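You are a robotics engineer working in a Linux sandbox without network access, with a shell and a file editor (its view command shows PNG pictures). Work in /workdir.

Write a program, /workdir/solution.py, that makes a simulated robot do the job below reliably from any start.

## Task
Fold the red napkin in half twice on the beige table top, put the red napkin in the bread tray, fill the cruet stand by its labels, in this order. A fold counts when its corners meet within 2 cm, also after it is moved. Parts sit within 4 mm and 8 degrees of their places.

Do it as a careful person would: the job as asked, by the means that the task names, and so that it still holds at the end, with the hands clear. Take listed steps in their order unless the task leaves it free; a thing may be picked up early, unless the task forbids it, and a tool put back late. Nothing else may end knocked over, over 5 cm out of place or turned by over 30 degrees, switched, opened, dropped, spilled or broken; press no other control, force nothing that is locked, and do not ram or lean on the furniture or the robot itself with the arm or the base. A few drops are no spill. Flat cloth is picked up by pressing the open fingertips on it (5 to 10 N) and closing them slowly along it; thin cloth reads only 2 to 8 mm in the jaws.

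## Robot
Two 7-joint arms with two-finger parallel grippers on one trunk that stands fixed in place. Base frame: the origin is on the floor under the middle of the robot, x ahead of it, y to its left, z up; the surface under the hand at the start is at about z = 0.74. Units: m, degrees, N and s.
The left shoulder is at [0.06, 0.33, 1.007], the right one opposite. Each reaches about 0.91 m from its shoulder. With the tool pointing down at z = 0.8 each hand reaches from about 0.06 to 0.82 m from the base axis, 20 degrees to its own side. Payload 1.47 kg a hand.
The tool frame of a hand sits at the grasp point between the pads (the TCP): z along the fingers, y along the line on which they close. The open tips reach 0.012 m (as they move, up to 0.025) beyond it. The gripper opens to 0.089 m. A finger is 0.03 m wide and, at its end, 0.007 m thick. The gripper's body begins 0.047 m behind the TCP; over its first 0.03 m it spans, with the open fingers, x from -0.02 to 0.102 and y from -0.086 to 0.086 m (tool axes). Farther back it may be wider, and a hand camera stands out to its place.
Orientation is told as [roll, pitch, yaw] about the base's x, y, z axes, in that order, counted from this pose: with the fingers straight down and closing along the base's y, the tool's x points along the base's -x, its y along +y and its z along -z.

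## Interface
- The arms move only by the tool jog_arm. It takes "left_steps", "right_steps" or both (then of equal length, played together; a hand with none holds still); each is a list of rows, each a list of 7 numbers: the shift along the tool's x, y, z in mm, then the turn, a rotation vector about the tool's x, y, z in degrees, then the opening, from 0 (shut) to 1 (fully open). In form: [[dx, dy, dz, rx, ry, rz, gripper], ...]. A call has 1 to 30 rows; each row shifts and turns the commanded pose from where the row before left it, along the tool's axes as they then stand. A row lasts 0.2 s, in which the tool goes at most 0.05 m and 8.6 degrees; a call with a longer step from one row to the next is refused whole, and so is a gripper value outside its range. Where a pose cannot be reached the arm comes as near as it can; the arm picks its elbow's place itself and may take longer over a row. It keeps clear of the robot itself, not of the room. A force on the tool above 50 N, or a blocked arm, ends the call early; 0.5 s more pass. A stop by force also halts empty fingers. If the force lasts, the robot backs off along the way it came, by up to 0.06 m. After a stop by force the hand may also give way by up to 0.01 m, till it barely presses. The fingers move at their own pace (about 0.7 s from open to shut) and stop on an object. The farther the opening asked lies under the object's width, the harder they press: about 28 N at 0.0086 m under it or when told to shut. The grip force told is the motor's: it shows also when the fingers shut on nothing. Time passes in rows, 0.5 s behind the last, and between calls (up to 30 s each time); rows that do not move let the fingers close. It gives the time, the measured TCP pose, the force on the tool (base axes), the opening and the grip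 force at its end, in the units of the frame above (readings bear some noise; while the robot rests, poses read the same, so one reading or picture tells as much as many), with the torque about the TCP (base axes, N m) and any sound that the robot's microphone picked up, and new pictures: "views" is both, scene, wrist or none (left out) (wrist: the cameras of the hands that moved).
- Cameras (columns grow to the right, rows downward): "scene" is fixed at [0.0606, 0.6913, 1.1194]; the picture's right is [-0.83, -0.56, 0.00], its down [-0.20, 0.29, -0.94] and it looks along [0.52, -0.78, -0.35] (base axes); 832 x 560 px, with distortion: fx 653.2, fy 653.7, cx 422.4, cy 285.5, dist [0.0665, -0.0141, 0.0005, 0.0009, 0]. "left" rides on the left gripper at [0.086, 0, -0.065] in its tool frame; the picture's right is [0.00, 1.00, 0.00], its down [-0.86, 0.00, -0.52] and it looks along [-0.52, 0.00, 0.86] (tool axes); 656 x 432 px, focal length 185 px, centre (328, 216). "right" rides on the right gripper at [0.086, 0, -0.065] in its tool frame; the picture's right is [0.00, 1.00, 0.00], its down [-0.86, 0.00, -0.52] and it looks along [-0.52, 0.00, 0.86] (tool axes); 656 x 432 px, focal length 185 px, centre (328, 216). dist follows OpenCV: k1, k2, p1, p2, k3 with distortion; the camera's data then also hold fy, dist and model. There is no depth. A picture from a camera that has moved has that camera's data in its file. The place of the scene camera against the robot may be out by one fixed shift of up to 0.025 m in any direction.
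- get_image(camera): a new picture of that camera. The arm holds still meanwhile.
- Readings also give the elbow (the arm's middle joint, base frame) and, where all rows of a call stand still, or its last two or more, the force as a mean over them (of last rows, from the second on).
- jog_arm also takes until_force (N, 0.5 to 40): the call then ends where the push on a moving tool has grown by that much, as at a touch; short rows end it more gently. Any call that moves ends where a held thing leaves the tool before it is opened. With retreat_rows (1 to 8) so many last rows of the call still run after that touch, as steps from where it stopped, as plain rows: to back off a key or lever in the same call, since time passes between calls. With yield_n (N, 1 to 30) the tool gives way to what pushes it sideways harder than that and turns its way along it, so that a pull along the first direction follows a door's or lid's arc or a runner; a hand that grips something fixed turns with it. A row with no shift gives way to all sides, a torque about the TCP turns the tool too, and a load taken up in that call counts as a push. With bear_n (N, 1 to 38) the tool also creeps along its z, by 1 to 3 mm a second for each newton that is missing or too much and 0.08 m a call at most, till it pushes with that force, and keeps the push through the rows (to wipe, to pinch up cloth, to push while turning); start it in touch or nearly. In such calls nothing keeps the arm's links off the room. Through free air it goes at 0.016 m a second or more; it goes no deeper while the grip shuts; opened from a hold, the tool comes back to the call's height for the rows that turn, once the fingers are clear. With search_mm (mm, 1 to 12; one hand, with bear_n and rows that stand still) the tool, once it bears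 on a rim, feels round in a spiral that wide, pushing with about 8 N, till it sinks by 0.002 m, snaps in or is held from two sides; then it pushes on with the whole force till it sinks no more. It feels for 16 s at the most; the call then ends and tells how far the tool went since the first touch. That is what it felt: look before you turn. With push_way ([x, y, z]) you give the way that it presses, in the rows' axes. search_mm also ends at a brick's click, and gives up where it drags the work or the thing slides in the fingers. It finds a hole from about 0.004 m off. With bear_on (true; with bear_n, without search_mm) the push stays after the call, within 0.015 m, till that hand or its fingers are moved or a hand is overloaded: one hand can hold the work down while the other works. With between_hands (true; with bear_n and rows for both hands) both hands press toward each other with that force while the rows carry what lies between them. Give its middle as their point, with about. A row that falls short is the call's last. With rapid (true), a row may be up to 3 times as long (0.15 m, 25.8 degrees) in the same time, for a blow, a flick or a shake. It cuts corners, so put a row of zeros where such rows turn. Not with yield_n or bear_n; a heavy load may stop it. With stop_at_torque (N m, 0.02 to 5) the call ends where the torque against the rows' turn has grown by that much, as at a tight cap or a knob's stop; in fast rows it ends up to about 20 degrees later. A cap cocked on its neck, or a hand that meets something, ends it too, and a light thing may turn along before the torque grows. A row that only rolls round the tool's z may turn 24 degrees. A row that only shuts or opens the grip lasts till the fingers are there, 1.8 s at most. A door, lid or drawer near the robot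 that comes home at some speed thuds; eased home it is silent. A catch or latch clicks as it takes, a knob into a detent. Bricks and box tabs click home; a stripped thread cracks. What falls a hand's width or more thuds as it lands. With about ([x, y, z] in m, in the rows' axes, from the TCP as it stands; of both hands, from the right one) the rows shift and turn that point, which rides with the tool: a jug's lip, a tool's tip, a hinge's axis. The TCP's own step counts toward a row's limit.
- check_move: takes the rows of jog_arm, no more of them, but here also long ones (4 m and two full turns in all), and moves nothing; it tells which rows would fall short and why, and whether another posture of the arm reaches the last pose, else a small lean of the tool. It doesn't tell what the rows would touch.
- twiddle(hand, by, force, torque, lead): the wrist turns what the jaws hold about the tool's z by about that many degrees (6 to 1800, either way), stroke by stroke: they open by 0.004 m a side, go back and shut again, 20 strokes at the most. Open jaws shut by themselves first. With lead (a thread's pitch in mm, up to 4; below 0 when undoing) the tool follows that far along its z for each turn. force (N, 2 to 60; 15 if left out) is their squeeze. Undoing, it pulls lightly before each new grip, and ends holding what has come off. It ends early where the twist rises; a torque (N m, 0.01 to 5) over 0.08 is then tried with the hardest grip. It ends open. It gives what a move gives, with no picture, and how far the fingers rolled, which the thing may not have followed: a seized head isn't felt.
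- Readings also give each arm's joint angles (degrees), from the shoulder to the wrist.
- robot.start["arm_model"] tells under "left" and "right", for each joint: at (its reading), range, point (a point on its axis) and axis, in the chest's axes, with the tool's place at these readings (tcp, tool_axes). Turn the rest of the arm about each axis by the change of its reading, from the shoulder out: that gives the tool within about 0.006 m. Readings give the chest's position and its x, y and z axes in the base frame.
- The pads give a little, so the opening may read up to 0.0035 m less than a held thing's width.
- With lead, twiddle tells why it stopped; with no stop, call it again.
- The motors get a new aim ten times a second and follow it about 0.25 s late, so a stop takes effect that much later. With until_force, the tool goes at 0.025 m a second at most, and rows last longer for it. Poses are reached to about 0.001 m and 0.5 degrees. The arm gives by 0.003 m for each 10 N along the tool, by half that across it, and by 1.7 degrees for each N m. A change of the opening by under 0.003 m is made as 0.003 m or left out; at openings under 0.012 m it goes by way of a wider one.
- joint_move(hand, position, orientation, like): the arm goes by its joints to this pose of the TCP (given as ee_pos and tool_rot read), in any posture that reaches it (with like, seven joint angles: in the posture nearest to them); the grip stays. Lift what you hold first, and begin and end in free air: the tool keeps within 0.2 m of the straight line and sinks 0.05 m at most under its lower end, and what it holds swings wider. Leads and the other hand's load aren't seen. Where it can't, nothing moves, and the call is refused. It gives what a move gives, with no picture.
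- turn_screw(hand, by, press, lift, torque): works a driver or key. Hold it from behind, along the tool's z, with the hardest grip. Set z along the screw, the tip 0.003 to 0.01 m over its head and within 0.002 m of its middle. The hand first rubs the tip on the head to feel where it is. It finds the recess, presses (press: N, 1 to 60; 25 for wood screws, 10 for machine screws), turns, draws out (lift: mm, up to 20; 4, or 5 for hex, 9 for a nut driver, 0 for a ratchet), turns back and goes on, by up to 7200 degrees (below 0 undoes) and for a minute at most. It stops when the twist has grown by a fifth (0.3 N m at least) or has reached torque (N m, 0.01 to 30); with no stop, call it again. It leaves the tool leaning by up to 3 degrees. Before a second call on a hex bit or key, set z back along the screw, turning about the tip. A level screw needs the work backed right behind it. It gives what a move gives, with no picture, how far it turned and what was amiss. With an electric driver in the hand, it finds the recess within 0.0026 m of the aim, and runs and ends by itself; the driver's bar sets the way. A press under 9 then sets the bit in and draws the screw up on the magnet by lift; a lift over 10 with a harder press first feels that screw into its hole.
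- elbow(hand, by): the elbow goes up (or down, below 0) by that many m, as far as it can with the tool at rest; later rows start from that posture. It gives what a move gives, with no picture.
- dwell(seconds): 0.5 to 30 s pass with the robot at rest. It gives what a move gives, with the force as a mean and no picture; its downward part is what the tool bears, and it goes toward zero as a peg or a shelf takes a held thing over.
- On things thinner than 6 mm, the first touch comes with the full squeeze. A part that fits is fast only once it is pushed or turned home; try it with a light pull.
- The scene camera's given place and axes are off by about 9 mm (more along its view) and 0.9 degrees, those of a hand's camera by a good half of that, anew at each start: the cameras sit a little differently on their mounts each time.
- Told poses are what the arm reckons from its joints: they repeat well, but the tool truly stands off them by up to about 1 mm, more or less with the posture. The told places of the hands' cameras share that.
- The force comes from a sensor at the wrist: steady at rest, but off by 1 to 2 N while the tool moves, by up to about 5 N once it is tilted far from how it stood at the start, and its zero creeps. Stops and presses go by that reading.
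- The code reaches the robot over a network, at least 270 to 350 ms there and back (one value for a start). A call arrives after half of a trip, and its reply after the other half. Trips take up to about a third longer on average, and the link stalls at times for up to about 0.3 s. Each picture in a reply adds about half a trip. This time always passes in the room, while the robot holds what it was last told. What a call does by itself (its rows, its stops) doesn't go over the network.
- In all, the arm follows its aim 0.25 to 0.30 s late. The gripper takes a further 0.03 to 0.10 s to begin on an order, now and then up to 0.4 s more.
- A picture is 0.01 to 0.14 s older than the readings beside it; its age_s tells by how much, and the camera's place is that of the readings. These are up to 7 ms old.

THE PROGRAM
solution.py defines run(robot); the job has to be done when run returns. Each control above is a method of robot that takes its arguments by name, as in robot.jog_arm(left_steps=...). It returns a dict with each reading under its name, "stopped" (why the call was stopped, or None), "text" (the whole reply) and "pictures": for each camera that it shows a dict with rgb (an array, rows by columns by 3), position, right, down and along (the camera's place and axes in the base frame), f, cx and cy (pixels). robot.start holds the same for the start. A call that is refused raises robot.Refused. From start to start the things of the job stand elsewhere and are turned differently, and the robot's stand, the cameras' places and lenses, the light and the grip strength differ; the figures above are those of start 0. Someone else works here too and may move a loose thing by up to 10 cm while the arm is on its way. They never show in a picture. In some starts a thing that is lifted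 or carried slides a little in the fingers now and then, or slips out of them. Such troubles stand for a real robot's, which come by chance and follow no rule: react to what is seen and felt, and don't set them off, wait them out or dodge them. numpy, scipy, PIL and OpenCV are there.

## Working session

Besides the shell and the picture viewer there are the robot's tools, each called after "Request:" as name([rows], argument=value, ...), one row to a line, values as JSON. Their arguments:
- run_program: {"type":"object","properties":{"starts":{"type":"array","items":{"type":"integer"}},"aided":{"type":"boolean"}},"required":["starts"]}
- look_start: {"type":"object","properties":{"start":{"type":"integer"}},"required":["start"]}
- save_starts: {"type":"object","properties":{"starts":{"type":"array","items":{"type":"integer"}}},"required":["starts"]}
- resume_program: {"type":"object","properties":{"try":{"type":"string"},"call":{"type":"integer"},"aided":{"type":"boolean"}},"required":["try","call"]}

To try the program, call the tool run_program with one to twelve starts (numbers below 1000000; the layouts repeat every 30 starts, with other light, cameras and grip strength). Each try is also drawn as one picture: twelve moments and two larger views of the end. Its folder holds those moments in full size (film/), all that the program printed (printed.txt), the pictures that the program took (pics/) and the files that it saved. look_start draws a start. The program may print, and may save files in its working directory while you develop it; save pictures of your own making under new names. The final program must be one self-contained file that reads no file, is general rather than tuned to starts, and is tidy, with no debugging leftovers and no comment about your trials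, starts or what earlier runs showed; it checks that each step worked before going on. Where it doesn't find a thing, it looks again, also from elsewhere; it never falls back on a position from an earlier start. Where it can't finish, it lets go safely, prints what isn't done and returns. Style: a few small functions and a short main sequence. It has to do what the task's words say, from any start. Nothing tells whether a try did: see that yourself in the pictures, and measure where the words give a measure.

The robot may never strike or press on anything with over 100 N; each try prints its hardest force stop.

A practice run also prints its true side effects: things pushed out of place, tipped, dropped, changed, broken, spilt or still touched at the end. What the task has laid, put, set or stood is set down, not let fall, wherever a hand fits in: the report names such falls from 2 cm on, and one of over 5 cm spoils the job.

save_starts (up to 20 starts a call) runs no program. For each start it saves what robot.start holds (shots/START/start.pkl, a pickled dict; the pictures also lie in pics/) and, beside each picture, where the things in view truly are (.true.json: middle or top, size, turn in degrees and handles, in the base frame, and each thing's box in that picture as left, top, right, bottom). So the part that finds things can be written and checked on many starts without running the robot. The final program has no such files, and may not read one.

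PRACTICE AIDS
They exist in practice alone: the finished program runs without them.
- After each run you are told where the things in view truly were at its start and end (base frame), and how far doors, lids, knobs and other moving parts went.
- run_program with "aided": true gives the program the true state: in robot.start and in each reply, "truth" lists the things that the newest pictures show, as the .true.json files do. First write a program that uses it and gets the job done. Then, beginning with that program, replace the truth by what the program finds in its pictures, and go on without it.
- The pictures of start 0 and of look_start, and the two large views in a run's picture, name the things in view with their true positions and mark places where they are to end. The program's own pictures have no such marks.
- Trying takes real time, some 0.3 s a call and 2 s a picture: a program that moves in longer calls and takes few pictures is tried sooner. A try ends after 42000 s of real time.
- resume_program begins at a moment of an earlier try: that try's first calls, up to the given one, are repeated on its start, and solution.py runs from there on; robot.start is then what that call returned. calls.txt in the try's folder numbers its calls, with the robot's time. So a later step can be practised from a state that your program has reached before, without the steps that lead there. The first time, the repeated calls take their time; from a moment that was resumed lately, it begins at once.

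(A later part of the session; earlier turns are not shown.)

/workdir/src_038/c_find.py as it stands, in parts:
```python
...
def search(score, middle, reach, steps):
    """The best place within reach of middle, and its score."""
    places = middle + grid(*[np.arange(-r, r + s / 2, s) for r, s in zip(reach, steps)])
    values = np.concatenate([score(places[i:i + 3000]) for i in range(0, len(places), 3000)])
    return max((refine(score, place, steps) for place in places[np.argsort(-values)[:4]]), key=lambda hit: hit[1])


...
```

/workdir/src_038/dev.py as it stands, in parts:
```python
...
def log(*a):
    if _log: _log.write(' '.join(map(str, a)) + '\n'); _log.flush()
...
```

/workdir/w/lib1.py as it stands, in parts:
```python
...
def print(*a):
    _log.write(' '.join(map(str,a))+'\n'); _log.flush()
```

```bash
cd /workdir; cat src/f_cloth.py | tail -n +331
```

```text
            again = all(norm(released - choices[0][0]).min() < 0.045 for choices in pair[1])
            return pair[0] + 0.08 * stuck * CHANCE.normal() - 0.3 * (again and napkin.area < 0.8)

        pairs = sorted(lifting_pairs(napkin, free_side, flawed % 3 == 0), key=liking, reverse=True)
        if facing is not None:
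            ends = [(napkin.outline @ (facing + side * left_of(facing))).argmax() for side in (-1, 1)]
            pairs, facing = [(0, *hem_spots(napkin, *ends, 1, 0.04))] + pairs, None
        plan = next(((*plan, inward) for _, choices, inward in pairs if (plan := plan_pinches(rig, scene, choices))), None)
        face = -1 if napkin.area > 0.9 and flawed % 4 == 3 else 1
        side = shake_out(rig, scene, *plan, face) if plan and misses < 2 else fetch(rig, scene, napkin)
        free_side, misses = (side, 0) if side else (free_side, misses + 1)
    raise Failed("the napkin does not lie flat")


# ---------------------------------------------------------------- folding the napkin

FOLD_LINE, FLAP = 25, 0.036
# The layer that ends lowest comes out short; both folds give it a little lead.
HEM_LEAD, MIDDLE_LEAD = 0.004, 0.002
LANDING = [(0.24, 0.14, 3), (0.195, 0.122, 3), (0.1, 0.095, 6), (0.015, 0.022, 6), (0, 0.005, 2)]


def hem_place(table, way):
    """Where the middle of the hems is to lie, facing this way, for the doubled napkin to be on the table and in reach."""
    return table + ((-0.194, min(0.27, 0.343 - table[1])) if way[1] > 0 else (-0.139, np.clip(0.145 - table[1], 0.085, 0.12)))


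def edge_holds(rig, ends, depth, inset, leans=None):
    """Poses, line and holds for the hands near both ends of an edge (given anticlockwise), this deep inside it.

    With leans the hands stand back to back, as they have to at a short edge.
    """
    left, right = sorted(ends, key=lambda end: -end @ (0.2, 1))
    line, holds = wrap(bearing(left - right), 90), {}
    for (hand, arm), end, lean in zip(rig.arms.items(), (left, right), leans or (0, 0)):
        spin = 90 * arm.sign - 90 if leans else hand_spin(arm, end, line, FOLD_LINE - line, end) - line
        holds[hand] = (arm.sign * (norm(left - right) / 2 - inset), spin, lean)
    place = ends.mean(0) + depth * left_of(unit(ends[1] - ends[0]))
    return hold_poses(rig, holds, place, PINCH_Z, line), line, holds


def hem_holds(rig, ends):
    return edge_holds(rig, ends, 0.024, 0.014)


def edge_facing(napkin, way):
    """The ends of the napkin's edge that faces this way, anticlockwise, and the way that it truly faces."""
    ends = np.array([napkin.corner(way + side * left_of(way)) for side in (-1, 1)])
    return ends, -left_of(unit(ends[1] - ends[0]))


def free_corners(rig, place, way):
    """The two corners that lie ahead of the hands, each as its own hand sees it, and how much the blunter one lacks."""
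    found, missing = [], 0
    for hand in HANDS:
        napkin = Napkin([rig.look(hand)], place)
        where = way + unit(rig.pose(hand)[:2] - place), (napkin.outline - place) @ way > 0.045
        found.append(napkin.corner(*where))
        missing = max(missing, napkin.square_corner(*where)[1])
    return np.array(found), missing


def line_up(rig, holds, place, line, side):
    """Lower the held edge by steps, following the edge under it as that shifts; returns the place and line it ends at.

    The fingers lean outward on the way down, so that the flap beyond them is not tucked under.
    """
    for height in (0.02, 0.01, 0.01, 0.01):
        carry(rig, holds, [(place, PINCH_Z + height, line, 5)], 18 * side)
        way = side * heading(line - 90)
        rig.robot.tag = f'laid{height}'
        left, right = (overhang(rig.look(hand), place + (offset - 0.015 * np.sign(offset)) * heading(line) + FLAP * way, way)
                       for hand, (offset, _, _) in holds.items())
        log('  overhang', round(left, 4), round(right, 4), place, round(line, 2)); nap('lineup')
        place, line = place + (left + right) / 2 * way, line - side * np.degrees((left - right) / (2 * holds["left"][0] + 0.03))
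        if height < 0.02 and max(left, right) < 0.009:
            break
    carry(rig, holds, [(place, PINCH_Z + 0.004, line, 3)])
    return place, line


def drape(rig, holds, line, way, edge):
    """Lift the napkin, held by a hem, and lay its lower half down, to end at this place and face this way.

    Returns the holds and the free corners; no corners if the cloth has slipped or they do not lie smooth and square.
    """
    hoist(rig, holds, (line, FOLD_LINE), edge + 0.025 * way, PINCH_Z + SIDE)
    if holds_cloth(rig, holds):
        holds = draw_taut(rig, holds, FOLD_LINE, 2.06 * holds["left"][0] + 0.006)
        carry(rig, holds, [(edge - back * way, PINCH_Z + height, FOLD_LINE, rows) for back, height, rows in
                           ((-0.01, 0.289, 2), (0.06, 0.267, 3), (0.2, 0.141, 7), (0.195, 0.108, 2), (0.14, 0.085, 4))])
    if not holds_cloth(rig, holds):
        return holds, None
    rig.robot.tag = 'half'
    try:
        targets, missing = free_corners(rig, edge - 0.14 * way, way)
    except Failed:
        return holds, None
    log('targets', targets.round(3).tolist(), 'span', round(norm(targets[0] - targets[1]), 3), (targets - edge) @ way, 'missing', round(missing, 4)); nap('half')
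    missing += max(0, 0.325 - norm(targets[0] - targets[1]))
    return holds, targets if max(missing / 0.0145, np.ptp(targets @ way) / 0.033) < slack(rig) else None


def close_fold(rig, holds, targets, side):
    """Set the held corners down on these free ones and stroke them flat; returns the way that the hems face."""
    line = np.clip(bearing(targets[0] - targets[1]), FOLD_LINE - 8, FOLD_LINE + 8)
    place = targets.mean(0) - (FLAP + 0.005) * side * heading(line - 90) - HEM_LEAD * heading(line)
    place, line = line_up(rig, holds, place, line, side)
    way = side * heading(line - 90)
    let_go(rig, holds, way)
    if touch_down(rig, hold_poses(rig, widened(holds, -0.022), place - 0.004 * way, PINCH_Z + 0.002, line), 0.004):
        let_go(rig, holds, way, 0.052)
    return way


def first_fold(rig, scene, ends):
    """Fold the flat napkin in half by the hem with these ends; returns the way that the hems then face, or None."""
    (poses, line, holds), outward = hem_holds(rig, ends), -left_of(unit(ends[1] - ends[0]))
    log('pair', True, False, poses['left'].round(2), poses['right'].round(2))
    if not pinch(rig, poses, outward):
        return None
    side = np.sign(heading(line - 90) @ outward)
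    way = side * heading(FOLD_LINE - 90)
    holds, targets = drape(rig, holds, line, way, hem_place(scene.table, way))
    if targets is None:
        log('F1 abort')
        lay(rig, holds, (FOLD_LINE, line), scene.spread + 0.124 * outward, side, SIDE - 0.02)
        let_go(rig, holds, outward)
        return None
    return close_fold(rig, holds, targets, side)


def hem_gap(rig, hem_way):
    """How far apart the corners lie after the first fold, at the worse end; each hand looks at the end below it."""
    rig.move({hand: dict(by=vec(0.03 * hem_way, 0), opening=0.004) for hand in HANDS})
    middle, gaps = (rig.pose("left") + rig.pose("right"))[:2] / 2, []
    for hand in HANDS:
        rig.robot.tag = 'hems'
        view, ways = rig.look(hand), np.array([unit(rig.pose(hand)[:2] - middle), hem_way])
        corners = open_corner(view, Napkin([view], middle), ways, TABLE_Z + 0.002)
        gaps.append(norm(corners[:, None] - corners).max())
        log('HEMGAP', hand, round(1000 * gaps[-1]), ((corners - corners[-1]) @ ways.T * 1000).round().tolist()); state('hem', ways)
    return max(gaps)


def middle_line(napkin, hem_way):
    """Both ends of the line that halves the doubled napkin; the end at the hem comes last."""
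    hem_way = unit(edge_facing(napkin, hem_way)[1] - edge_facing(napkin, -hem_way)[1])
    along, depths = heading(wrap(bearing(hem_way) + 90, 0, 180)), napkin.outline @ hem_way
    hem = napkin.outline[depths > depths.max() - 0.045] @ along
    return napkin.crossings(((hem.min() + hem.max()) / 2 + MIDDLE_LEAD) * along, hem_way)


def lopsided(view, middle, along, hem_way):
    """By how much the near half of a napkin held at its middle outreaches the far half, along the hem and across it."""
    offsets = grid(np.arange(-0.18, 0.18, 0.001), np.arange(0, 0.13, 0.001))
    points = at_height(middle + offsets @ [along, hem_way], TABLE_Z + 0.003)
    red = view.sample(cv2.erode(redness(view), np.ones((2, 2))), points) > 0.25
    near, far = offsets[np.where(red[:, None], offsets @ [[-0.5, 0.5], [1, 1]], -1).argmax(0)]
    return vec(-near[0] - far[0], near[1] - far[1])


def lay_back(rig, poses, along):
    """Set down a napkin that was pinched up along its middle, and stroke it flat both ways."""
    rig.move({hand: dict(z=pose[2] + 0.004) for hand, pose in poses.items()})
    let_go(rig, poses, along, 0.075)
    if touch_down(rig, poses, 0.004):
        let_go(rig, poses, -along, 0.075)


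def pinch_middle(rig, scene, hem_way):
    """Pinch up both layers of the doubled napkin, so that its halves are alike; returns the holds and their line, or None."""
    hem_hand = HANDS[int(hem_way[1] < 0)]
    leans = (-13, 6) if hem_hand == "left" else (-3, 13)
    for _ in range(3):
        napkin = look_at_napkin(rig, scene.spread)
        if not 0.43 < napkin.area < 0.58:
            return None
        ends = middle_line(napkin, hem_way)
        hem_way = unit(ends[1] - ends[0])
        poses, line, holds = edge_holds(rig, ends, 0, 0.019, leans)
        rig.move({hand: [dict(to=pose, by=(0, 0, 0.08)), dict(by=(0, 0, -0.04))] for hand, pose in poses.items()})
        rig.robot.tag = 'hover'
        ends[1] += np.clip(overhang(rig.look(hem_hand), ends[1], hem_way), -0.008, 0.008) * hem_way
        poses, line, holds = edge_holds(rig, ends, 0, 0.019, leans)
        along = heading(line - 90)
        log('MID', hem_hand, ends.round(4).tolist(), {h: p.round(4).tolist() for h, p in poses.items()}); state('pre', np.array([along, hem_way]))
        if pinch(rig, poses, STILL, 10, (hem_hand, 0.002, 0.007)):
            rig.move({hand: dict(by=(0, 0, 0.025)) for hand in holds})
            rig.robot.tag = 'mid'
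            view = rig.look(hem_hand)
            uneven = norm(lopsided(view, ends.mean(0), along, hem_way) - (0.004 + MIDDLE_LEAD, 0.002))
            log('LOPSIDED', *(1000 * lopsided(view, ends.mean(0), along, hem_way)).round().astype(int), round(1000 * overhang(view, ends[1] - 0.01 * hem_way, hem_way))); state('mid')
            if uneven < 0.015 * slack(rig) and overhang(view, ends[1] - 0.01 * hem_way, hem_way) < 0:
                return holds, line
            lay_back(rig, poses, along)
    return None


def second_fold(rig, scene, holds, line):
    """Lift the doubled napkin, held along its middle, so that its halves hang together, and draw them out on the table.

    Returns the folded napkin's middle and the way that its open end faces.
    """
    lines = line, np.interp(scene.table[0], (0.56, 0.71), (115, 90))
    line, along, end = lines[1], heading(lines[1] - 90), scene.table + (max(-0.295, 0.33 - scene.table[0]), 0.13)
    hoist(rig, holds, lines, end + 0.255 * along, PINCH_Z + 0.175)
    WAYS[0] = np.array([along, left_of(along) * np.sign(left_of(along) @ WAYS[0][1])])
    land(rig, holds, end, line)
    let_go(rig, holds, -along, 0.045)
    state('free')
    rig.move({hand: dict(z=0.92) for hand in HANDS})
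    rig.rest("right")
    return end + 0.06 * along, along


def land(rig, holds, end, line):
    carry(rig, holds, [(end + ahead * heading(line - 90), PINCH_Z + height, line, rows) for ahead, height, rows in LANDING])


def inspect(rig, scene, middle, ways, floor):
    """Look closely with the left hand at the folded napkin; returns it and the corners that show at its open corner."""
    place = middle + (0.015, 0.1) @ ways
    for height in (0.82, 0.85, 0.89):
        pose = rig.arms["left"].in_reach(vec(place, height, wrap(bearing(ways[0]), bearing(place - LEFT_SHOULDER)), 0, 0))
        if room_for(*hand_balls(pose[:3], tool_axes(pose), OPEN), scene.obstacles()) > 0.008:
            break
    rig.move({"left": [dict(to=pose, z=max(height, 0.86), opening=OPEN), dict(to=pose)]})
    rig.robot.tag = 'inspect'
    view = rig.look("left")
    napkin = Napkin([view], middle, floor + 0.003)
    return napkin, open_corner(view, napkin, ways, floor + 0.003)


def astride(rig, place, way, floor):
    """The left hand's pose with its shut fingertips on the floor at this place, to open along this way."""
    spin = wrap(bearing(way) + 90, bearing(place - LEFT_SHOULDER) + 45, 180)
    return rig.arms["left"].in_reach(vec(place, floor + FINGERTIP, spin, 0, 0))


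def draw_top_out(rig, scene, corners, ways, floor, rise):
    """Pin the lower layers with one finger and draw the top one out to them with the other; tells whether there was room."""
    short = (corners @ ways.T).max(0) - ways @ corners[-1]
    way, other, short = ways[short.argmax()], ways[1 - short.argmax()], short.max()
    if not 0.013 < short < 0.05:
        return False
    pin = corners[-1] + (short - 0.007) * way - 0.02 * other
    pose = astride(rig, pin, way, floor)
    if room_for(*hand_balls(pose[:3], tool_axes(pose), 0.02), scene.obstacles("tray")) < 0.004:
        return False
    if floor > TABLE_Z and np.abs(ways @ (pin - scene.tray[:2])).max() > 0.087:
        return False
    close_astride(rig, {"left": pose}, way, np.linspace(short + 0.005, 0.014, int(short / 0.0045)), rise, 1, 4)
    rig.move({"left": dict(by=(0, 0, 0.045), rows=2)})
    return True


def even_out(rig, scene, middle, ways, floor):
    """Bring the folded napkin's corners together as far as may be; returns the napkin and how far apart they lie."""
    for rise in (0.004, 0.0025, 0.004, 0.0055, None):
        napkin, corners = inspect(rig, scene, middle, ways, floor)
        gap = norm(corners[:, None] - corners).max() if 0.2 < napkin.area < 0.34 else SIDE
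        log('GAP', round(1000 * gap), ((corners - corners[-1]) @ ways.T * 1000).round().tolist(), round(napkin.area, 3), rise); state('seen', ways)
        if not (rise and CORNER_GAP < gap < 0.06 and draw_top_out(rig, scene, corners, ways, floor, rise)):
            break
    rig.move({"left": dict(z=0.9)})
    return napkin, gap


# ---------------------------------------------------------------- putting the napkin in the tray

FOLD_DEPTH, ALONE = 0.052, {"left": (0, 0, 0)}


def slide(rig, start, end, turn):
    """Press on the napkin's middle, and slide and turn it on the table."""
    arm = rig.arms["left"]
    spin = bearing(start - arm.shoulder[:2]) + 45 - turn / 2
    if touch_down(rig, {"left": arm.in_reach(vec(start, PINCH_Z - 0.002, spin, 0, 0))}, 0.08):
        rig.move({"left": [dict(rows=5), dict(by=vec(end - start, 0), spin=spin + turn)]}, step=0.015, bear_n=6)
        rig.move({"left": dict(by=(0, 0, 0.07), rows=3)})


def grip_middle(rig, napkin, way, rise, least):
    """Grip all layers at the middle of the edge that faces this way; tells whether that worked."""
    ends, outward = edge_facing(napkin, way)
    pose = astride(rig, napkin.crossings(ends.mean(0), outward)[1] - FOLD_DEPTH * outward, outward, TABLE_Z)
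    return sweep_up(rig, {"left": pose}, outward, FOLD_DEPTH, rise, least)


def grip_fold(rig, scene, way, rise, least):
    """Find the tray and the napkin before it anew, and grip all layers at the second fold; tells whether that worked."""
    rig.travel("left", vec(scene.tray[:2] - 0.2 * way, 0.98, 0, 0, 0))
    rig.move({"left": dict(opening=OPEN)})
    rig.robot.tag = 'slid'
    views = [rig.look("left")]
    napkin = Napkin(views, scene.tray[:2] - 0.25 * way)
    tray, fit = find_tray(views, scene.tray, (0.02, 0.02, 9))
    log('tray', scene.tray, tray, fit, 'RISE', rise); state('slid')
    if fit > 0.4:
        scene.tray = tray
    return grip_middle(rig, napkin, way, rise, least)


def put_in_tray(rig, scene, napkin, open_way):
    """Draw the folded napkin by its second fold over the tray's rim; tells whether it could be gripped."""
    way, corners = heading(scene.tray[2] - 90), napkin.corners()
    facing = max(left_of(unit(corners - np.roll(corners, -1, 0))), key=lambda out: -out @ open_way)
    slide(rig, corners.mean(0), scene.tray[:2] + VAR['aside'] - 0.25 * way, wrap(bearing(way) - bearing(facing)))
    if not any(grip_fold(rig, scene, way, *grip) for grip in ((0.003, 0.004), (0.0015, 0.004), (0.0015, 0.0006))):
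        return False
    state('tgrip')
    middle, line, high = scene.tray[:2] + VAR['aside'], scene.tray[2], PINCH_Z + 0.08
    carry(rig, ALONE, [(middle - 0.15 * way, high, line, 6), (middle - 0.07 * way, high, line, 6)])
    carry(rig, ALONE, [(middle, PINCH_Z + 0.04, line, 6), (middle + 0.04 * way, PINCH_Z + 0.02, line, 4),
                       (middle + 0.04 * way, PINCH_Z + 0.01, line, 2)])
    state('laid')
    let_go(rig, ALONE, way)
    return True
```

```bash
cd /workdir; cat src/d_napkin.py
```

```text
# ---------------------------------------------------------------- seeing the napkin

SIDE = 0.32


def spread_place(table):
    """Where the napkin is spread: on the table's near left quarter, and nearer its edge if the table is far off."""
    return table + (np.interp(table[0], (0.66, 0.71), (-0.175, -0.198)), 0.17)


def redness(view):
    return view.tones @ np.float32([1, -2, 1])


def cloth_box(views, table):
    """A list with the box round the napkin, if it is in sight."""
    try:
        centre, size, turn = cv2.minAreaRect(np.float32(Napkin(views, table + (-0.15, 0.05)).outline))
    except Failed:
        return []
    return [box(vec(centre, TABLE_Z), vec(size, 0.12) / 2, turn * UP)]


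class Napkin:
    """The napkin's outline where all views agree on it, anticlockwise with a point every 2 mm."""

    def __init__(self, views, middle, z=TABLE_Z + 0.002):
        cells = grid(*[np.arange(-0.3, 0.3, 0.001)] * 2) + middle
        points = np.c_[cells, np.full(len(cells), z)]
        seen = np.array([view.sees(points) for view in views])
        red = np.array([view.sample(redness(view), points) for view in views]) > 0.25
        mask = ((red | ~seen).all(0) & seen.any(0)).reshape(600, 600).astype(np.uint8)
        mask = cv2.morphologyEx(mask, cv2.MORPH_OPEN, np.ones((3, 3)))
        contours = cv2.findContours(mask, cv2.RETR_EXTERNAL, cv2.CHAIN_APPROX_NONE)[0]
        contour = max(contours, key=cv2.contourArea, default=np.zeros((1, 1, 2), np.int32))
        self.area = cv2.contourArea(contour) * 1e-6 / SIDE ** 2
        if self.area < 0.08:
            raise Failed("the napkin is not in sight")
        line = gaussian_filter1d(cells[0] + 0.001 * contour[:, 0, ::-1], 1.5, axis=0, mode="wrap")
        run = np.r_[0, np.cumsum(norm(np.diff(line, axis=0)))]
        self.outline = np.stack([np.interp(np.arange(0, run[-1], 0.002), run, part) for part in line.T], 1)

    def at(self, index):
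        return self.outline[index % len(self.outline)]

    def angles(self, span):
        """The inner angle at every point of the outline, measured over span points each way."""
        ahead, back = (np.roll(self.outline, shift, 0) - self.outline for shift in (-span, span))
        return (bearing(back) - bearing(ahead)) % 360

    def tips(self):
        angles = self.angles(12)
        return np.flatnonzero((angles == minimum_filter1d(angles, 31, mode="wrap")) & (angles < 135))

    def straight_run(self, tip, way):
        """For how many points the outline runs nearly straight on from a tip."""
        points = self.at(tip + way * np.arange(166)) - self.at(tip)
        bulge = np.tril(np.abs(left_of(unit(points)) @ points.T)).max(1)
        return int(np.argmax(np.r_[bulge > 0.004 + 0.03 * norm(points), True])) - 1

    def corner(self, way, among=True):
        """The outermost corner in a direction, where the two edges that lead to it cross."""
        index = np.where(among, self.outline @ way, -np.inf).argmax()
        lines = [(self.at(index + side * np.arange(4, 11)).mean(0), self.at(index + side * np.arange(11, 18)).mean(0))
                 for side in (-1, 1)]
        normals = np.array([left_of(unit(b - a)) for a, b in lines])
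        crossing = np.linalg.lstsq(normals, [n @ a for n, (a, b) in zip(normals, lines)])[0]
        return crossing if norm(crossing - self.at(index)) < 0.008 else self.at(index)

    def square_corner(self, way, among=True):
        """The apex of the right angle that fits best round the outermost tip in a direction, and its distance from the cloth."""
        near = self.at(np.where(among, self.outline @ way, -np.inf).argmax() + np.arange(-22, 23))
        axes = heading(bearing(way) + np.arange(-12, 13, 2)[:, None] + (-45, 45))
        depths = near @ axes.mT
        best = (depths.max(1, keepdims=True) - depths).min(2).mean(1).argmin()
        apex = depths[best].max(0) @ axes[best]
        return apex, norm(near - apex).min()

    def diagonals(self):
        """The directions of the four corners, anticlockwise from the near right one."""
        return heading(wrap(cv2.minAreaRect(np.float32(1000 * self.outline))[2], 0, 90) + vec(-135, -45, 45, 135))

    def corners(self):
        return np.array([self.corner(way) for way in self.diagonals()])

    def square(self):
        """Where the four corners belong, and how much of each is crumpled or tucked away."""
        return map(np.array, zip(*map(self.square_corner, self.diagonals())))

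    def crossings(self, point, way):
        """Where a line through the napkin crosses its outline."""
        off, along = np.abs((self.outline - point) @ left_of(way)), (self.outline - self.outline.mean(0)) @ way
        ends = self.outline[[np.where(side * along > 0, off, 1).argmin() for side in (-1, 1)]]
        return point + np.outer((ends - point) @ way, way)

    def flaws(self):
        """How much the right, far, left and near edges lack at their corners, in length, and in their neighbours' length."""
        apexes, missing = self.square()
        lengths = side_lengths(apexes)
        return (np.maximum(missing, np.roll(missing, -1)) + np.maximum(0.316 - lengths, 0)
                + np.maximum(0.311 - np.minimum(np.roll(lengths, 1), np.roll(lengths, -1)), 0))


def side_lengths(corners):
    return norm(np.roll(corners, -1, 0) - corners)


def overhang(view, point, way):
    """By how much the cloth on the table reaches beyond a point in this direction, within 2 cm."""
    offsets = grid(np.linspace(-0.015, 0.015, 7), np.linspace(-0.02, 0.02, 81))
    red = view.sample(redness(view), at_height(point + offsets @ [left_of(way), way], TABLE_Z + 0.002)) > 0.25
    return np.median(np.where(red, offsets[:, 1], -0.02).reshape(7, -1).max(1))


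def top_edge(view, corner, along, inward, z=TABLE_Z + 0.003):
    """How far inside a corner the top layer's edge runs, going by the innermost sharp line in the cloth."""
    insets, run = np.arange(-0.006, 0.058, 0.0004), np.arange(0, 0.03, 0.0006)
    offsets = insets[:, None] + np.linspace(-0.2, 0.2, 11)[:, None, None] * run
    points = corner + (0.016 + run[:, None]) * along + offsets[..., None] * inward
    shade = view.sample(np.log(view.rgb[..., 0] + 20), at_height(points, z)).mean(-1)
    sharp = np.abs(gaussian_filter1d(shade, 1.6) - gaussian_filter1d(shade, 3.2)).max(0)
    return max(insets[(sharp == maximum_filter1d(sharp, 11)) & (sharp > 0.01) & (insets < 0.053)], default=0)


def open_corner(view, napkin, ways, z):
    """The corners that show where the folded napkin's open sides, facing these ways, meet; the top layer's comes last."""
    tips = napkin.outline[(napkin.outline @ (ways + 0.35 * ways[::-1]).T).argmax(0)]
    outer = (tips @ ways.T).max(0) @ ways
    top = outer - sum(top_edge(view, outer, -along, -out, z) * out for out, along in (ways, ways[::-1]))
    return np.vstack([tips, top])


def lookouts(rig, middle):
    return {hand: arm.in_reach(vec(middle + (0, 0.1 * arm.sign), 1.03, 90 * arm.sign, 0, 0)) for hand, arm in rig.arms.items()}


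def gather(rig, middle):
    """Bring both hands, from wherever they are, over the napkin's place."""
    rig.travel_both(lookouts(rig, middle))


def look_at_napkin(rig, middle):
    """See the napkin from above with both hands; an elbow that has wandered is set square again."""
    poses = lookouts(rig, middle)
    rig.move({hand: dict(to=pose, opening=OPEN) for hand, pose in poses.items()})
    for hand in HANDS:
        if abs(rig.joints(hand)[2]) > 35:
            log('  ELBOW', hand, rig.joints(hand).round())
            rig.travel(hand, poses[hand])
    return Napkin([rig.look(hand) for hand in HANDS], middle)
```

```bash
cd /workdir; cat > w/a8.py <<'E'
import sys,re,glob,ast,numpy as np
R=sys.argv[1]
for d in sorted(glob.glob(f'runs/{R}_start*')):
    print('==',d)
    for l in open(d+'/log.txt'):
        m=re.match(r'ST (\w+) (\d+) (\[\[.*?\]\]) top (\d+) Q (\[\[.*?\]\]) ?(.*)',l)
        if m and m[1] in('layA','at','up','pat','tray','later','slid','tgrip'):
            c=np.array(ast.literal_eval(m[3])); 
            if m[1] in('layA','tray','slid','tgrip'): ref=c[:,:2].max(0); Q0=np.array(ast.literal_eval(m[5]))[:,:2].min(0)
            Q=np.array(ast.literal_eval(m[5]))[:,:2].min(0)
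            r=(c[:,:2]-ref).astype(int)
            if m[1]=='at': continue
            print(f'{m[1]:6}{m[2]:>3} o',' '.join(f'{x:4d}' for x in r[:,0]),' s',' '.join(f'{x:4d}' for x in r[:,1]),' z',' '.join(f'{int(x)-740:2d}' for x in c[:,2]),'back',(Q-Q0).astype(int),m[6][:9])
        elif re.search('NOROOM|NOTOUCH|STOP|Traceback|Failed|Error',l) and 'until_force' not in l and 'touch' not in l: print('   ',l.strip()[:110])
E
python3 w/a8.py 039 | cut -c1-110 | head -230
```

```text
== runs/039_start870
    #24 t52.6 STOP stopped in row 7 (right hand): the force on the tool changed by as much as was asked; the
    #37 t93.3 STOP stopped in row 2 (right hand): the force on the tool changed by as much as was asked; the
    #47 t117.6 STOP stopped in row 1 (left hand): the held thing left the tool; the commanded pose is now the
    #80 t212.3 STOP stopped in row 1 (right hand): the force on the tool changed by as much as was asked; the
    #143 t396.0 STOP stopped in row 8 (right hand): the force on the tool changed by as much as was asked; the
layA   16 o   -4    0   -8  -16  s   -4   -3    0   -2  z 11  4  3  1 back [0 0] 
up     13 o   -9   -5  -11  -17  s   -3   -2    1   -1  z 11  3  1  1 back [-1  0] blade 0 f
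up     17 o   -7   -4  -11  -17  s  -12  -10   -8   -9  z 14  4  1  1 back [-3 -2] blade 1 f
up     15 o   -5   -1  -10  -14  s  -13  -13   -9  -10  z 13  3  1  1 back [-3  0] pin 0 fac
up     19 o   -1    4   -4  -11  s  -13  -14  -14  -14  z 17  9  5  1 back [-1  1] pin 1 fac
pat    16 o    1    5   -3  -10  s  -13  -13  -15  -15  z  9  4  2  1 back [-1  0] 
slid   16 o   -4    0   -8  -16  s    0    0   -1    0  z 10  4  2  1 back [0 0] 
tgrip  17 o   -4    0   -9  -17  s   -1   -1   -2    0  z  9  3  1  1 back [0 0] 
tray   11 o   -3   -1   -2    0  s   -2    0   -1    0  z 15 10  6  5 back [0 0] 
up     10 o   -3    0   -2    0  s   -2   -1   -1   -2  z 15 11 10  5 back [-1  0] pin 0 fac
up     13 o   -6   -3   -3   -2  s   -5   -3   -3   -7  z 17 13 11  5 back [-4 -2] pin 1 fac
    #232 t600.1 STOP stopped in row 17 (left hand): the force on the tool passed its limit at 50 N (the readin
    NOTOUCH
up     13 o   -8   -5   -6   -5  s  -25  -23  -23  -27  z 17 14 11  5 back [-16 -22] broom 1 f
pat     7 o   -8   -5   -5   -5  s  -25  -23  -24  -26  z 11  9  6  5 back [-17 -23] 
later   7 o   -8   -5   -5   -5  s  -25  -23  -24  -26  z 11  9  6  5 back [-17 -23] 
    Traceback (most recent call last):
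    if time.time()-_t0>CAP+extra: raise Failed('wall cap')
    <run_path>.Failed: wall cap
== runs/039_start871
    #24 t54.9 STOP stopped in row 7 (right hand): the force on the tool changed by as much as was asked; the
    #35 t74.1 STOP stopped in row 8 (right hand): the force on the tool changed by as much as was asked; the
    #48 t113.9 STOP stopped in row 3 (right hand): the force on the tool changed by as much as was asked; the
    #60 t142.7 STOP stopped in row 1 (right hand): the force on the tool changed by as much as was asked; the
    #150 t382.8 STOP stopped in row 5 (right hand): the force on the tool changed by as much as was asked; the
layA   50 o    0  -12  -19  -43  s  -25   -7   -9    0  z  1  1  1  1 back [0 0] 
up     48 o    1   -9  -15  -39  s  -26   -9  -10   -1  z  1  1  1  1 back [4 0] pin 0 fac
up     47 o    3   -9  -14  -38  s  -23   -8  -10    1  z  1  1  1  1 back [4 2] pin 1 fac
up     46 o    2   -9  -14  -38  s  -23   -8  -10    1  z  1  1  1  1 back [4 2] broom 0 f
up     46 o    2   -9  -14  -38  s  -23   -8  -10    1  z  1  1  1  1 back [4 2] broom 1 f
pat    48 o    4   -8  -14  -38  s  -23   -7  -10    1  z  1  1  1  1 back [5 2] 
slid   47 o    0  -11  -17  -40  s  -26  -10  -11    0  z  1  1  1  1 back [0 0] 
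tgrip  47 o    0  -10  -16  -39  s  -26  -10  -11    0  z  1  1  1  1 back [0 0] 
tray   23 o    0   -4   -3  -19  s  -13   -6   -7    0  z  6  5  5  5 back [0 0] 
    NOTOUCH
up     21 o   -4   -7   -6  -20  s  -31  -25  -26  -19  z  6  5  5  5 back [-12 -18] broom 1 f
    NOTOUCH
up     22 o   -8  -11  -11  -25  s  -47  -40  -42  -33  z  6  5  5  5 back [-22 -33] blade 1 f
pat    22 o   -8  -13  -11  -25  s  -47  -41  -42  -33  z  6  5  5  5 back [-23 -33] 
later  22 o   -8  -13  -11  -25  s  -47  -41  -42  -33  z  6  5  5  5 back [-23 -33] 
    #278 t676.5 STOP stopped in row 1 (right hand): the force on the tool changed by as much as was asked; the
    #310 t766.8 STOP stopped in row 8 (right hand): the force on the tool changed by as much as was asked; the
layA   28 o    0   -4  -18  -27  s   -2  -16   -3    0  z  1  5  1  1 back [0 0] 
up     27 o   -5   -5  -18  -27  s    0  -15   -3    0  z  3  5  1  1 back [0 0] broom 0 f
up     27 o   -3   -4  -18  -27  s   -2  -17   -5   -3  z  2  5  1  1 back [ 0 -1] broom 1 f
up     27 o    0   -6  -18  -27  s   -4  -16   -5   -3  z  2  5  1  1 back [0 0] blade 0 f
up     28 o    0   -5  -20  -28  s   -4  -17   -7   -5  z  1  6  1  1 back [0 0] blade 1 f
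pat    30 o    3   -2  -18  -27  s   -5  -18   -6   -5  z  1  4  1  1 back [ 0 -1] 
    Traceback (most recent call last):
    if time.time()-_t0>CAP+extra: raise Failed('wall cap')
    <run_path>.Failed: wall cap
== runs/039_start872
    #40 t91.3 STOP stopped in row 3 (right hand): the force on the tool changed by as much as was asked; the
    #51 t133.4 STOP stopped in row 13 (right hand): the held thing left the tool; the commanded pose is now th
    #77 t200.8 STOP stopped in row 1 (right hand): the force on the tool changed by as much as was asked; the
    #111 t300.8 STOP stopped in row 9 (right hand): the force on the tool changed by as much as was asked; the
    Traceback (most recent call last):
    raise Failed("the napkin is not in sight")
    <run_path>.Failed: the napkin is not in sight
== runs/039_start873
    #24 t51.9 STOP stopped in row 7 (left hand): the force on the tool changed by as much as was asked; the c
    #36 t77.3 STOP stopped in row 8 (right hand): the force on the tool changed by as much as was asked; the
    #48 t108.9 STOP stopped in row 9 (right hand): the held thing left the tool; the commanded pose is now the
    #73 t200.7 STOP stopped in row 1 (right hand): the force on the tool changed by as much as was asked; the
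    #85 t235.8 STOP stopped in row 2 (right hand): the force on the tool changed by as much as was asked; the
    #97 t271.7 STOP stopped in row 2 (right hand): the force on the tool changed by as much as was asked; the
    #139 t388.8 STOP stopped in row 9 (right hand): the force on the tool changed by as much as was asked; the
    #165 t465.6 STOP stopped in row 1 (right hand): the force on the tool changed by as much as was asked; the
    #233 t648.6 STOP stopped in row 9 (right hand): the force on the tool changed by as much as was asked; the
layA   50 o  -11    0   -1  -48  s    0  -12   -8   -2  z  9 13  1  1 back [0 0] 
up     45 o  -16   -8   -3  -48  s    0  -13   -8   -1  z  9 15  1  1 back [0 0] blade 0 f
up     46 o  -14   -5   -2  -48  s   -8  -16  -10   -2  z  9 14  1  1 back [1 0] blade 1 f
up     45 o  -19  -11   -7  -47  s   -1  -14  -10    0  z 19 23  1  1 back [1 1] pin 0 fac
up     77 o  -11   -1   -5  -46  s  -12   -8   -8    4  z 67 15  1  1 back [2 4] pin 1 fac
pat    49 o   -5    2   -3  -46  s    5   -2   -7    5  z  9 10  1  1 back [3 5] 
slid   50 o   -5    0   -6  -45  s  -12  -20  -22    0  z  9 10  1  1 back [0 0] 
tgrip  49 o   -6    0   -5  -45  s  -10  -17  -20    0  z  9 11  1  1 back [0 0] 
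tray   44 o  -36   -4    0  -22  s    0  -27  -20   -8  z 11 22 10  5 back [0 0] 
up     35 o  -35  -31  -21  -24  s    0  -29  -25   -9  z 10 29 19  5 back [-11  -1] pin 0 fac
up     35 o  -34  -30  -20  -24  s   -7  -36  -32  -16  z 10 29 19  5 back [-11  -8] pin 1 fac
up     51 o  -56  -67  -51  -52  s   -3  -48  -33  -17  z 35 42 19  4 back [-28  -6] grip 0 fa
up     51 o  -56  -67  -51  -52  s   -3  -48  -33  -17  z 35 42 19  4 back [-28  -6] grip 1 fa
pat    47 o  -59  -67  -51  -52  s   -2  -49  -36  -18  z 21 23 27  5 back [-29  -6] 
later  47 o  -59  -67  -51  -52  s   -2  -49  -36  -18  z 21 23 27  5 back [-29  -6] 
    Traceback (most recent call last):
    if time.time()-_t0>CAP+extra: raise Failed('wall cap')
    <run_path>.Failed: wall cap
== runs/039_start874
    #24 t52.9 STOP stopped in row 7 (left hand): the force on the tool changed by as much as was asked; the c
layA   18 o    0   -4   -4  -14  s  -10    0  -12    0  z  7  3  4  1 back [0 0] 
up     18 o    2   -3   -4  -11  s   -9    0  -12    1  z  8  8  6  1 back [5 2] pin 0 fac
up     16 o    7    2    1   -6  s   -5    2   -7   -1  z  9  1  4  1 back [6 8] pin 1 fac
up     20 o   -3  -10   -6  -11  s    3   14   -6    8  z 16 15 11  1 back [4 6] grip 0 fa
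up     16 o    4   -6    0   -5  s   -2    3   -9   -4  z 14 11  4  1 back [ 5 11] grip 1 fa
pat    14 o    5   -1    3   -2  s    0    5   -9   -4  z  8  6  3  1 back [ 5 11] 
slid   15 o    0   -6   -3   -7  s   -6    0  -14   -8  z  8  6  3  1 back [0 0] 
tgrip  14 o    0   -6   -3   -7  s   -6    0  -13   -8  z  8  7  3  1 back [0 0] 
tray   12 o   -2   -8   -4    0  s   -7    0  -11   -7  z 13 11  9  5 back [0 0] 
up     14 o   -9  -11   -8   -5  s   -2    2  -10   -5  z 16 15  8  5 back [-2  3] grip 0 fa
up     17 o   -1   -7   -3    1  s  -11  -12  -15  -15  z 21 20  6  5 back [-8 -5] grip 1 fa
    NOTOUCH
up     17 o  -10  -16  -12   -8  s  -31  -31  -36  -36  z 21 19  7  5 back [-30 -23] blade 1 f
pat    12 o   -9  -15  -11   -9  s  -29  -27  -36  -36  z 10 10  6  5 back [-31 -23] 
later  12 o   -9  -15  -11   -9  s  -29  -27  -36  -36  z 10 10  6  5 back [-31 -23] 
    #194 t487.9 STOP stopped in row 1 (right hand): the force on the tool changed by as much as was asked; the
    #226 t573.2 STOP stopped in row 1 (right hand): the force on the tool changed by as much as was asked; the
    #248 t628.6 STOP stopped in row 1 (right hand): the force on the tool changed by as much as was asked; the
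    #261 t664.0 STOP stopped in row 3 (right hand): the force on the tool passed its limit at 62 N (the readin
    #271 t693.5 STOP stopped in row 2 (right hand): the force on the tool changed by as much as was asked; the
    Traceback (most recent call last):
    raise Failed("the napkin is not in sight")
    <run_path>.Failed: the napkin is not in sight
== runs/039_start875
    #24 t53.0 STOP stopped in row 7 (left hand): the force on the tool changed by as much as was asked; the c
    #37 t82.6 STOP stopped in row 3 (right hand): the force on the tool changed by as much as was asked; the
    #59 t144.5 STOP stopped in row 8 (right hand): the force on the tool changed by as much as was asked; the
layA   26 o  -10    0   -4  -25  s  -18   -6  -13    0  z  3  2  1  1 back [0 0] 
up     26 o   -6    2   -2  -22  s  -20   -9  -15   -1  z  7  1  1  1 back [3 2] pin 0 fac
up     24 o   -3    5    1  -19  s   -9  -10  -15  -10  z  5  1  1  1 back [4 3] pin 1 fac
up     22 o   -3    4    0  -18  s   -6   -9  -15   -9  z  5  1  1  1 back [4 3] blade 0 f
up     24 o   -1    5    1  -19  s   -8   -9  -16   -8  z  3  1  1  1 back [4 3] blade 1 f
pat    24 o    0    7    2  -17  s   -8  -10  -16   -9  z  4  1  1  1 back [4 3] 
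slid   23 o   -6    0   -6  -22  s   -5   -9  -13    0  z  4  1  1  1 back [0 0] 
tgrip  24 o  -14    0   -6  -23  s   -7   -9  -14    0  z  4  1  1  1 back [0 0] 
tray   19 o  -14    0   -1  -19  s   -8   -5   -8    0  z  8  5  5  5 back [0 0] 
    NOTOUCH
up     19 o  -24  -10  -11  -28  s  -28  -27  -30  -21  z  8  5  5  5 back [-10 -19] blade 1 f
up     18 o  -21  -10  -10  -25  s  -29  -30  -32  -21  z 10  5  5  5 back [-10 -20] pin 0 fac
up     17 o  -22   -9  -10  -26  s  -29  -31  -32  -28  z 10  6  5  5 back [-10 -21] pin 1 fac
pat    17 o  -22   -9  -10  -26  s  -30  -32  -33  -28  z  9  6  5  5 back [-11 -22] 
later  17 o  -22   -9  -10  -26  s  -30  -32  -33  -28  z  9  6  5  5 back [-11 -22] 
    #182 t438.8 STOP stopped in row 1 (right hand): the force on the tool changed by as much as was asked; the
    #204 t500.9 STOP stopped in row 1 (right hand): the force on the tool changed by as much as was asked; the
    #216 t535.7 STOP stopped in row 1 (right hand): the force on the tool changed by as much as was asked; the
    #257 t650.7 STOP stopped in row 6 (right hand): the force on the tool changed by as much as was asked; the
    Traceback (most recent call last):
    raise Failed("the napkin is not in sight")
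    <run_path>.Failed: the napkin is not in sight
== runs/039_start881
    #45 t88.6 STOP stopped in row 7 (left hand): the force on the tool changed by as much as was asked; the c
    #80 t182.7 STOP stopped in row 8 (right hand): the force on the tool changed by as much as was asked; the
    #119 t269.1 STOP stopped in row 2 (right hand): the force on the tool changed by as much as was asked; the
    #141 t336.1 STOP stopped in row 8 (right hand): the force on the tool changed by as much as was asked; the
    #164 t402.8 STOP stopped in row 7 (right hand): the force on the tool changed by as much as was asked; the
layA   14 o   -1    0   -2  -14  s   -2    0   -2   -1  z  4  1  1  1 back [0 0] 
up     13 o    2    2    0  -11  s   -5   -3   -4   -2  z  3  1  1  1 back [-1  1] pin 0 fac
up     14 o    0    3    1  -11  s   -3   -4   -3   -2  z  3  1  1  1 back [1 1] pin 1 fac
up     13 o   -1    1   -1  -12  s   -2   -1   -2   -1  z  3  1  1  1 back [1 0] blade 0 f
up     13 o    0    2    0  -11  s  -10  -10  -10   -9  z  3  1  1  1 back [-5  0] blade 1 f
pat    14 o    2    4    1  -10  s   -9  -10  -10   -8  z  2  1  1  1 back [-5 -1] 
slid   14 o   -4    0   -4  -14  s   -2   -4   -3    0  z  2  1  1  1 back [0 0] 
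tgrip  13 o   -7    0   -2  -12  s   -2   -4   -3    0  z  3  1  1  1 back [0 0] 
tray    6 o   -6    0    0   -3  s    0   -2    0   -1  z  8  8  6  5 back [0 0] 
    #247 t577.5 STOP stopped in row 15 (left hand): the force on the tool passed its limit at 95 N (the readin
    NOTOUCH
up      7 o   -8   -2   -2   -4  s  -21  -24  -22  -22  z  8  8  6  5 back [-12 -20] blade 1 f
up      6 o   -8   -4   -6   -7  s  -20  -23  -22  -24  z 10  9  5  5 back [-11 -17] pin 0 fac
up     10 o   -9   -3   -5   -5  s  -21  -26  -24  -24  z 12 14 10  5 back [-11 -17] pin 1 fac
pat     9 o   -9   -2   -5   -5  s  -19  -24  -22  -21  z  8  9  7  5 back [-11 -17] 
later   9 o   -9   -2   -5   -5  s  -19  -24  -22  -21  z  8  9  7  5 back [-11 -17] 
    #288 t681.1 STOP stopped in row 1 (left hand): the held thing left the tool; the commanded pose is now the
    #299 t707.0 STOP stopped in row 1 (right hand): the force on the tool changed by as much as was asked; the
    #311 t741.0 STOP stopped in row 1 (right hand): the force on the tool changed by as much as was asked; the
    Traceback (most recent call last):
    raise Failed("the napkin is not in sight")
    <run_path>.Failed: the napkin is not in sight
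== runs/039_start883
    #24 t49.7 STOP stopped in row 7 (left hand): the force on the tool changed by as much as was asked; the c
    #35 t69.6 STOP stopped in row 8 (left hand): the force on the tool changed by as much as was asked; the c
    #48 t101.3 STOP stopped in row 2 (right hand): the force on the tool changed by as much as was asked; the
    #60 t136.0 STOP stopped in row 1 (right hand): the force on the tool changed by as much as was asked; the
    #205 t551.1 STOP stopped in row 6 (right hand): the force on the tool changed by as much as was asked; the
    #221 t597.3 STOP stopped in row 5 (right hand): the force on the tool changed by as much as was asked; the
layA   35 o  -15    0   -3  -21  s    0   -4  -33  -10  z  3  1  2  1 back [0 0] 
up     36 o   -8    4    2  -16  s    1   -7  -33   -9  z  6  1  2  2 back [0 0] pin 0 fac
up     32 o   -9    4    3  -15  s   -2   -7  -31   -8  z  3  1  1  1 back [1 2] pin 1 fac
up     33 o  -11    1    2  -15  s   -1   -6  -31   -8  z  4  1  1  1 back [1 2] broom 0 f
up     32 o  -10    2    2  -15  s   -2   -7  -32   -8  z  5  1  2  1 back [1 2] broom 1 f
pat    34 o   -9    5    4  -14  s    2   -6  -30   -7  z  3  1  1  1 back [2 2] 
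slid   34 o  -14    0   -5  -20  s    0   -9  -33   -7  z  4  1  1  1 back [0 0] 
tgrip  33 o  -14    0   -4  -19  s    0   -7  -32   -6  z  3  1  1  1 back [0 0] 
tray   34 o  -21   -3    0  -12  s    0   -5  -28   -3  z  8  5  6  5 back [0 0] 
    #302 t768.6 STOP stopped in row 2 (left hand): the held thing left the tool; the commanded pose is now the
    NOTOUCH
up     36 o  -17    1    3   -8  s  -17  -24  -47  -21  z  8  5  6  5 back [  1 -18] broom 1 f
    #309 t790.8 STOP stopped in row 15 (left hand): the force on the tool passed its limit at 50 N (the readin
    NOTOUCH
up     35 o  -18   -1    0  -10  s  -37  -45  -68  -42  z  8  5  6  5 back [ -7 -38] blade 1 f
pat    35 o  -19   -1   -1  -11  s  -36  -44  -67  -41  z  8  5  6  5 back [ -7 -37] 
later  35 o  -19   -1   -1  -11  s  -36  -44  -67  -41  z  8  5  6  5 back [ -7 -37] 
    Traceback (most recent call last):
    if time.time()-_t0>CAP+extra: raise Failed('wall cap')
    <run_path>.Failed: wall cap
== runs/039_start884
    #26 t51.5 STOP stopped in row 8 (left hand): the force on the tool changed by as much as was asked; the c
    #37 t72.9 STOP stopped in row 7 (left hand): the force on the tool changed by as much as was asked; the c
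    #50 t109.1 STOP stopped in row 4 (right hand): the force on the tool changed by as much as was asked; the
    #62 t150.1 STOP stopped in row 1 (right hand): the force on the tool changed by as much as was asked; the
    #95 t249.6 STOP stopped in row 8 (right hand): the force on the tool changed by as much as was asked; the
layA   17 o    0   -2   -1  -16  s   -5   -9   -3    0  z  3  2  1  1 back [0 0] 
up     14 o   -5   -5   -4  -16  s   -3   -9   -3    0  z  4  2  1  1 back [-2  1] broom 0 f
up     16 o   -3   -3   -4  -17  s   -6   -9   -4   -2  z  4  1  1  1 back [-2  0] broom 1 f
up     14 o  -10  -10  -11  -23  s   -3   -7   -3   -1  z  4  1  1  2 back [-7 -4] blade 0 f
up     16 o   -9  -10  -11  -24  s   -5   -8   -3   -3  z  4  1  1  1 back [-7 -4] blade 1 f
pat    16 o   -7   -8  -10  -23  s   -2   -6   -2   -1  z  1  1  1  1 back [-7 -3] 
slid   15 o    0   -1   -2  -14  s   -3   -6   -2    0  z  2  1  1  1 back [0 0] 
tgrip  16 o   -2    0   -1  -14  s   -7   -7   -3    0  z  5  1  1  1 back [0 0] 
tray   16 o  -15   -1    0   -1  s    0   -8   -1   -3  z  9  7  5  5 back [0 0] 
    #175 t420.5 STOP stopped in row 15 (left hand): the force on the tool passed its limit at 51 N (the readin
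    NOTOUCH
up     16 o  -15   -2    0   -2  s  -22  -30  -24  -26  z  9  7  5  5 back [-12 -23] blade 1 f
up     16 o  -14   -1    1   -1  s  -22  -30  -24  -25  z  9  7  5  5 back [-13 -22] pin 0 fac
up     17 o  -15   -1    0   -1  s  -24  -28  -22  -23  z 14  9  6  5 back [-11 -20] pin 1 fac
pat    16 o  -15   -2    0   -2  s  -21  -27  -21  -22  z  9  7  5  5 back [-11 -20] 
later  16 o  -15   -2    0   -2  s  -21  -27  -21  -22  z  9  7  5  5 back [-11 -20] 
    #218 t541.9 STOP stopped in row 3 (right hand): the held thing left the tool; the commanded pose is now th
    #230 t577.0 STOP stopped in row 1 (right hand): the force on the tool changed by as much as was asked; the
layA   19 o  -14    0   -1  -19  s    0   -9  -14   -7  z  1  1  1  1 back [0 0] 
up     18 o  -15   -4   -3  -19  s   -1  -11  -13   -7  z  1  1  1  1 back [-1 -1] blade 0 f
up     18 o  -15   -3   -2  -20  s   -4  -11  -14   -8  z  1  1  1  1 back [ 0 -1] blade 1 f
up     16 o   -9    1   -4  -15  s   -2  -12  -14   -8  z  5  2  2  1 back [3 1] pin 0 fac
up     19 o   -8    3    0  -16  s   -5  -10  -14   -9  z  3  3  3  1 back [6 3] pin 1 fac
pat    19 o   -8    5    1  -14  s    0   -8  -12   -8  z  2  3  2  1 back [6 2] 
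slid   18 o  -11    0   -3  -18  s    0   -8  -13   -6  z  1  2  2  1 back [0 0] 
```

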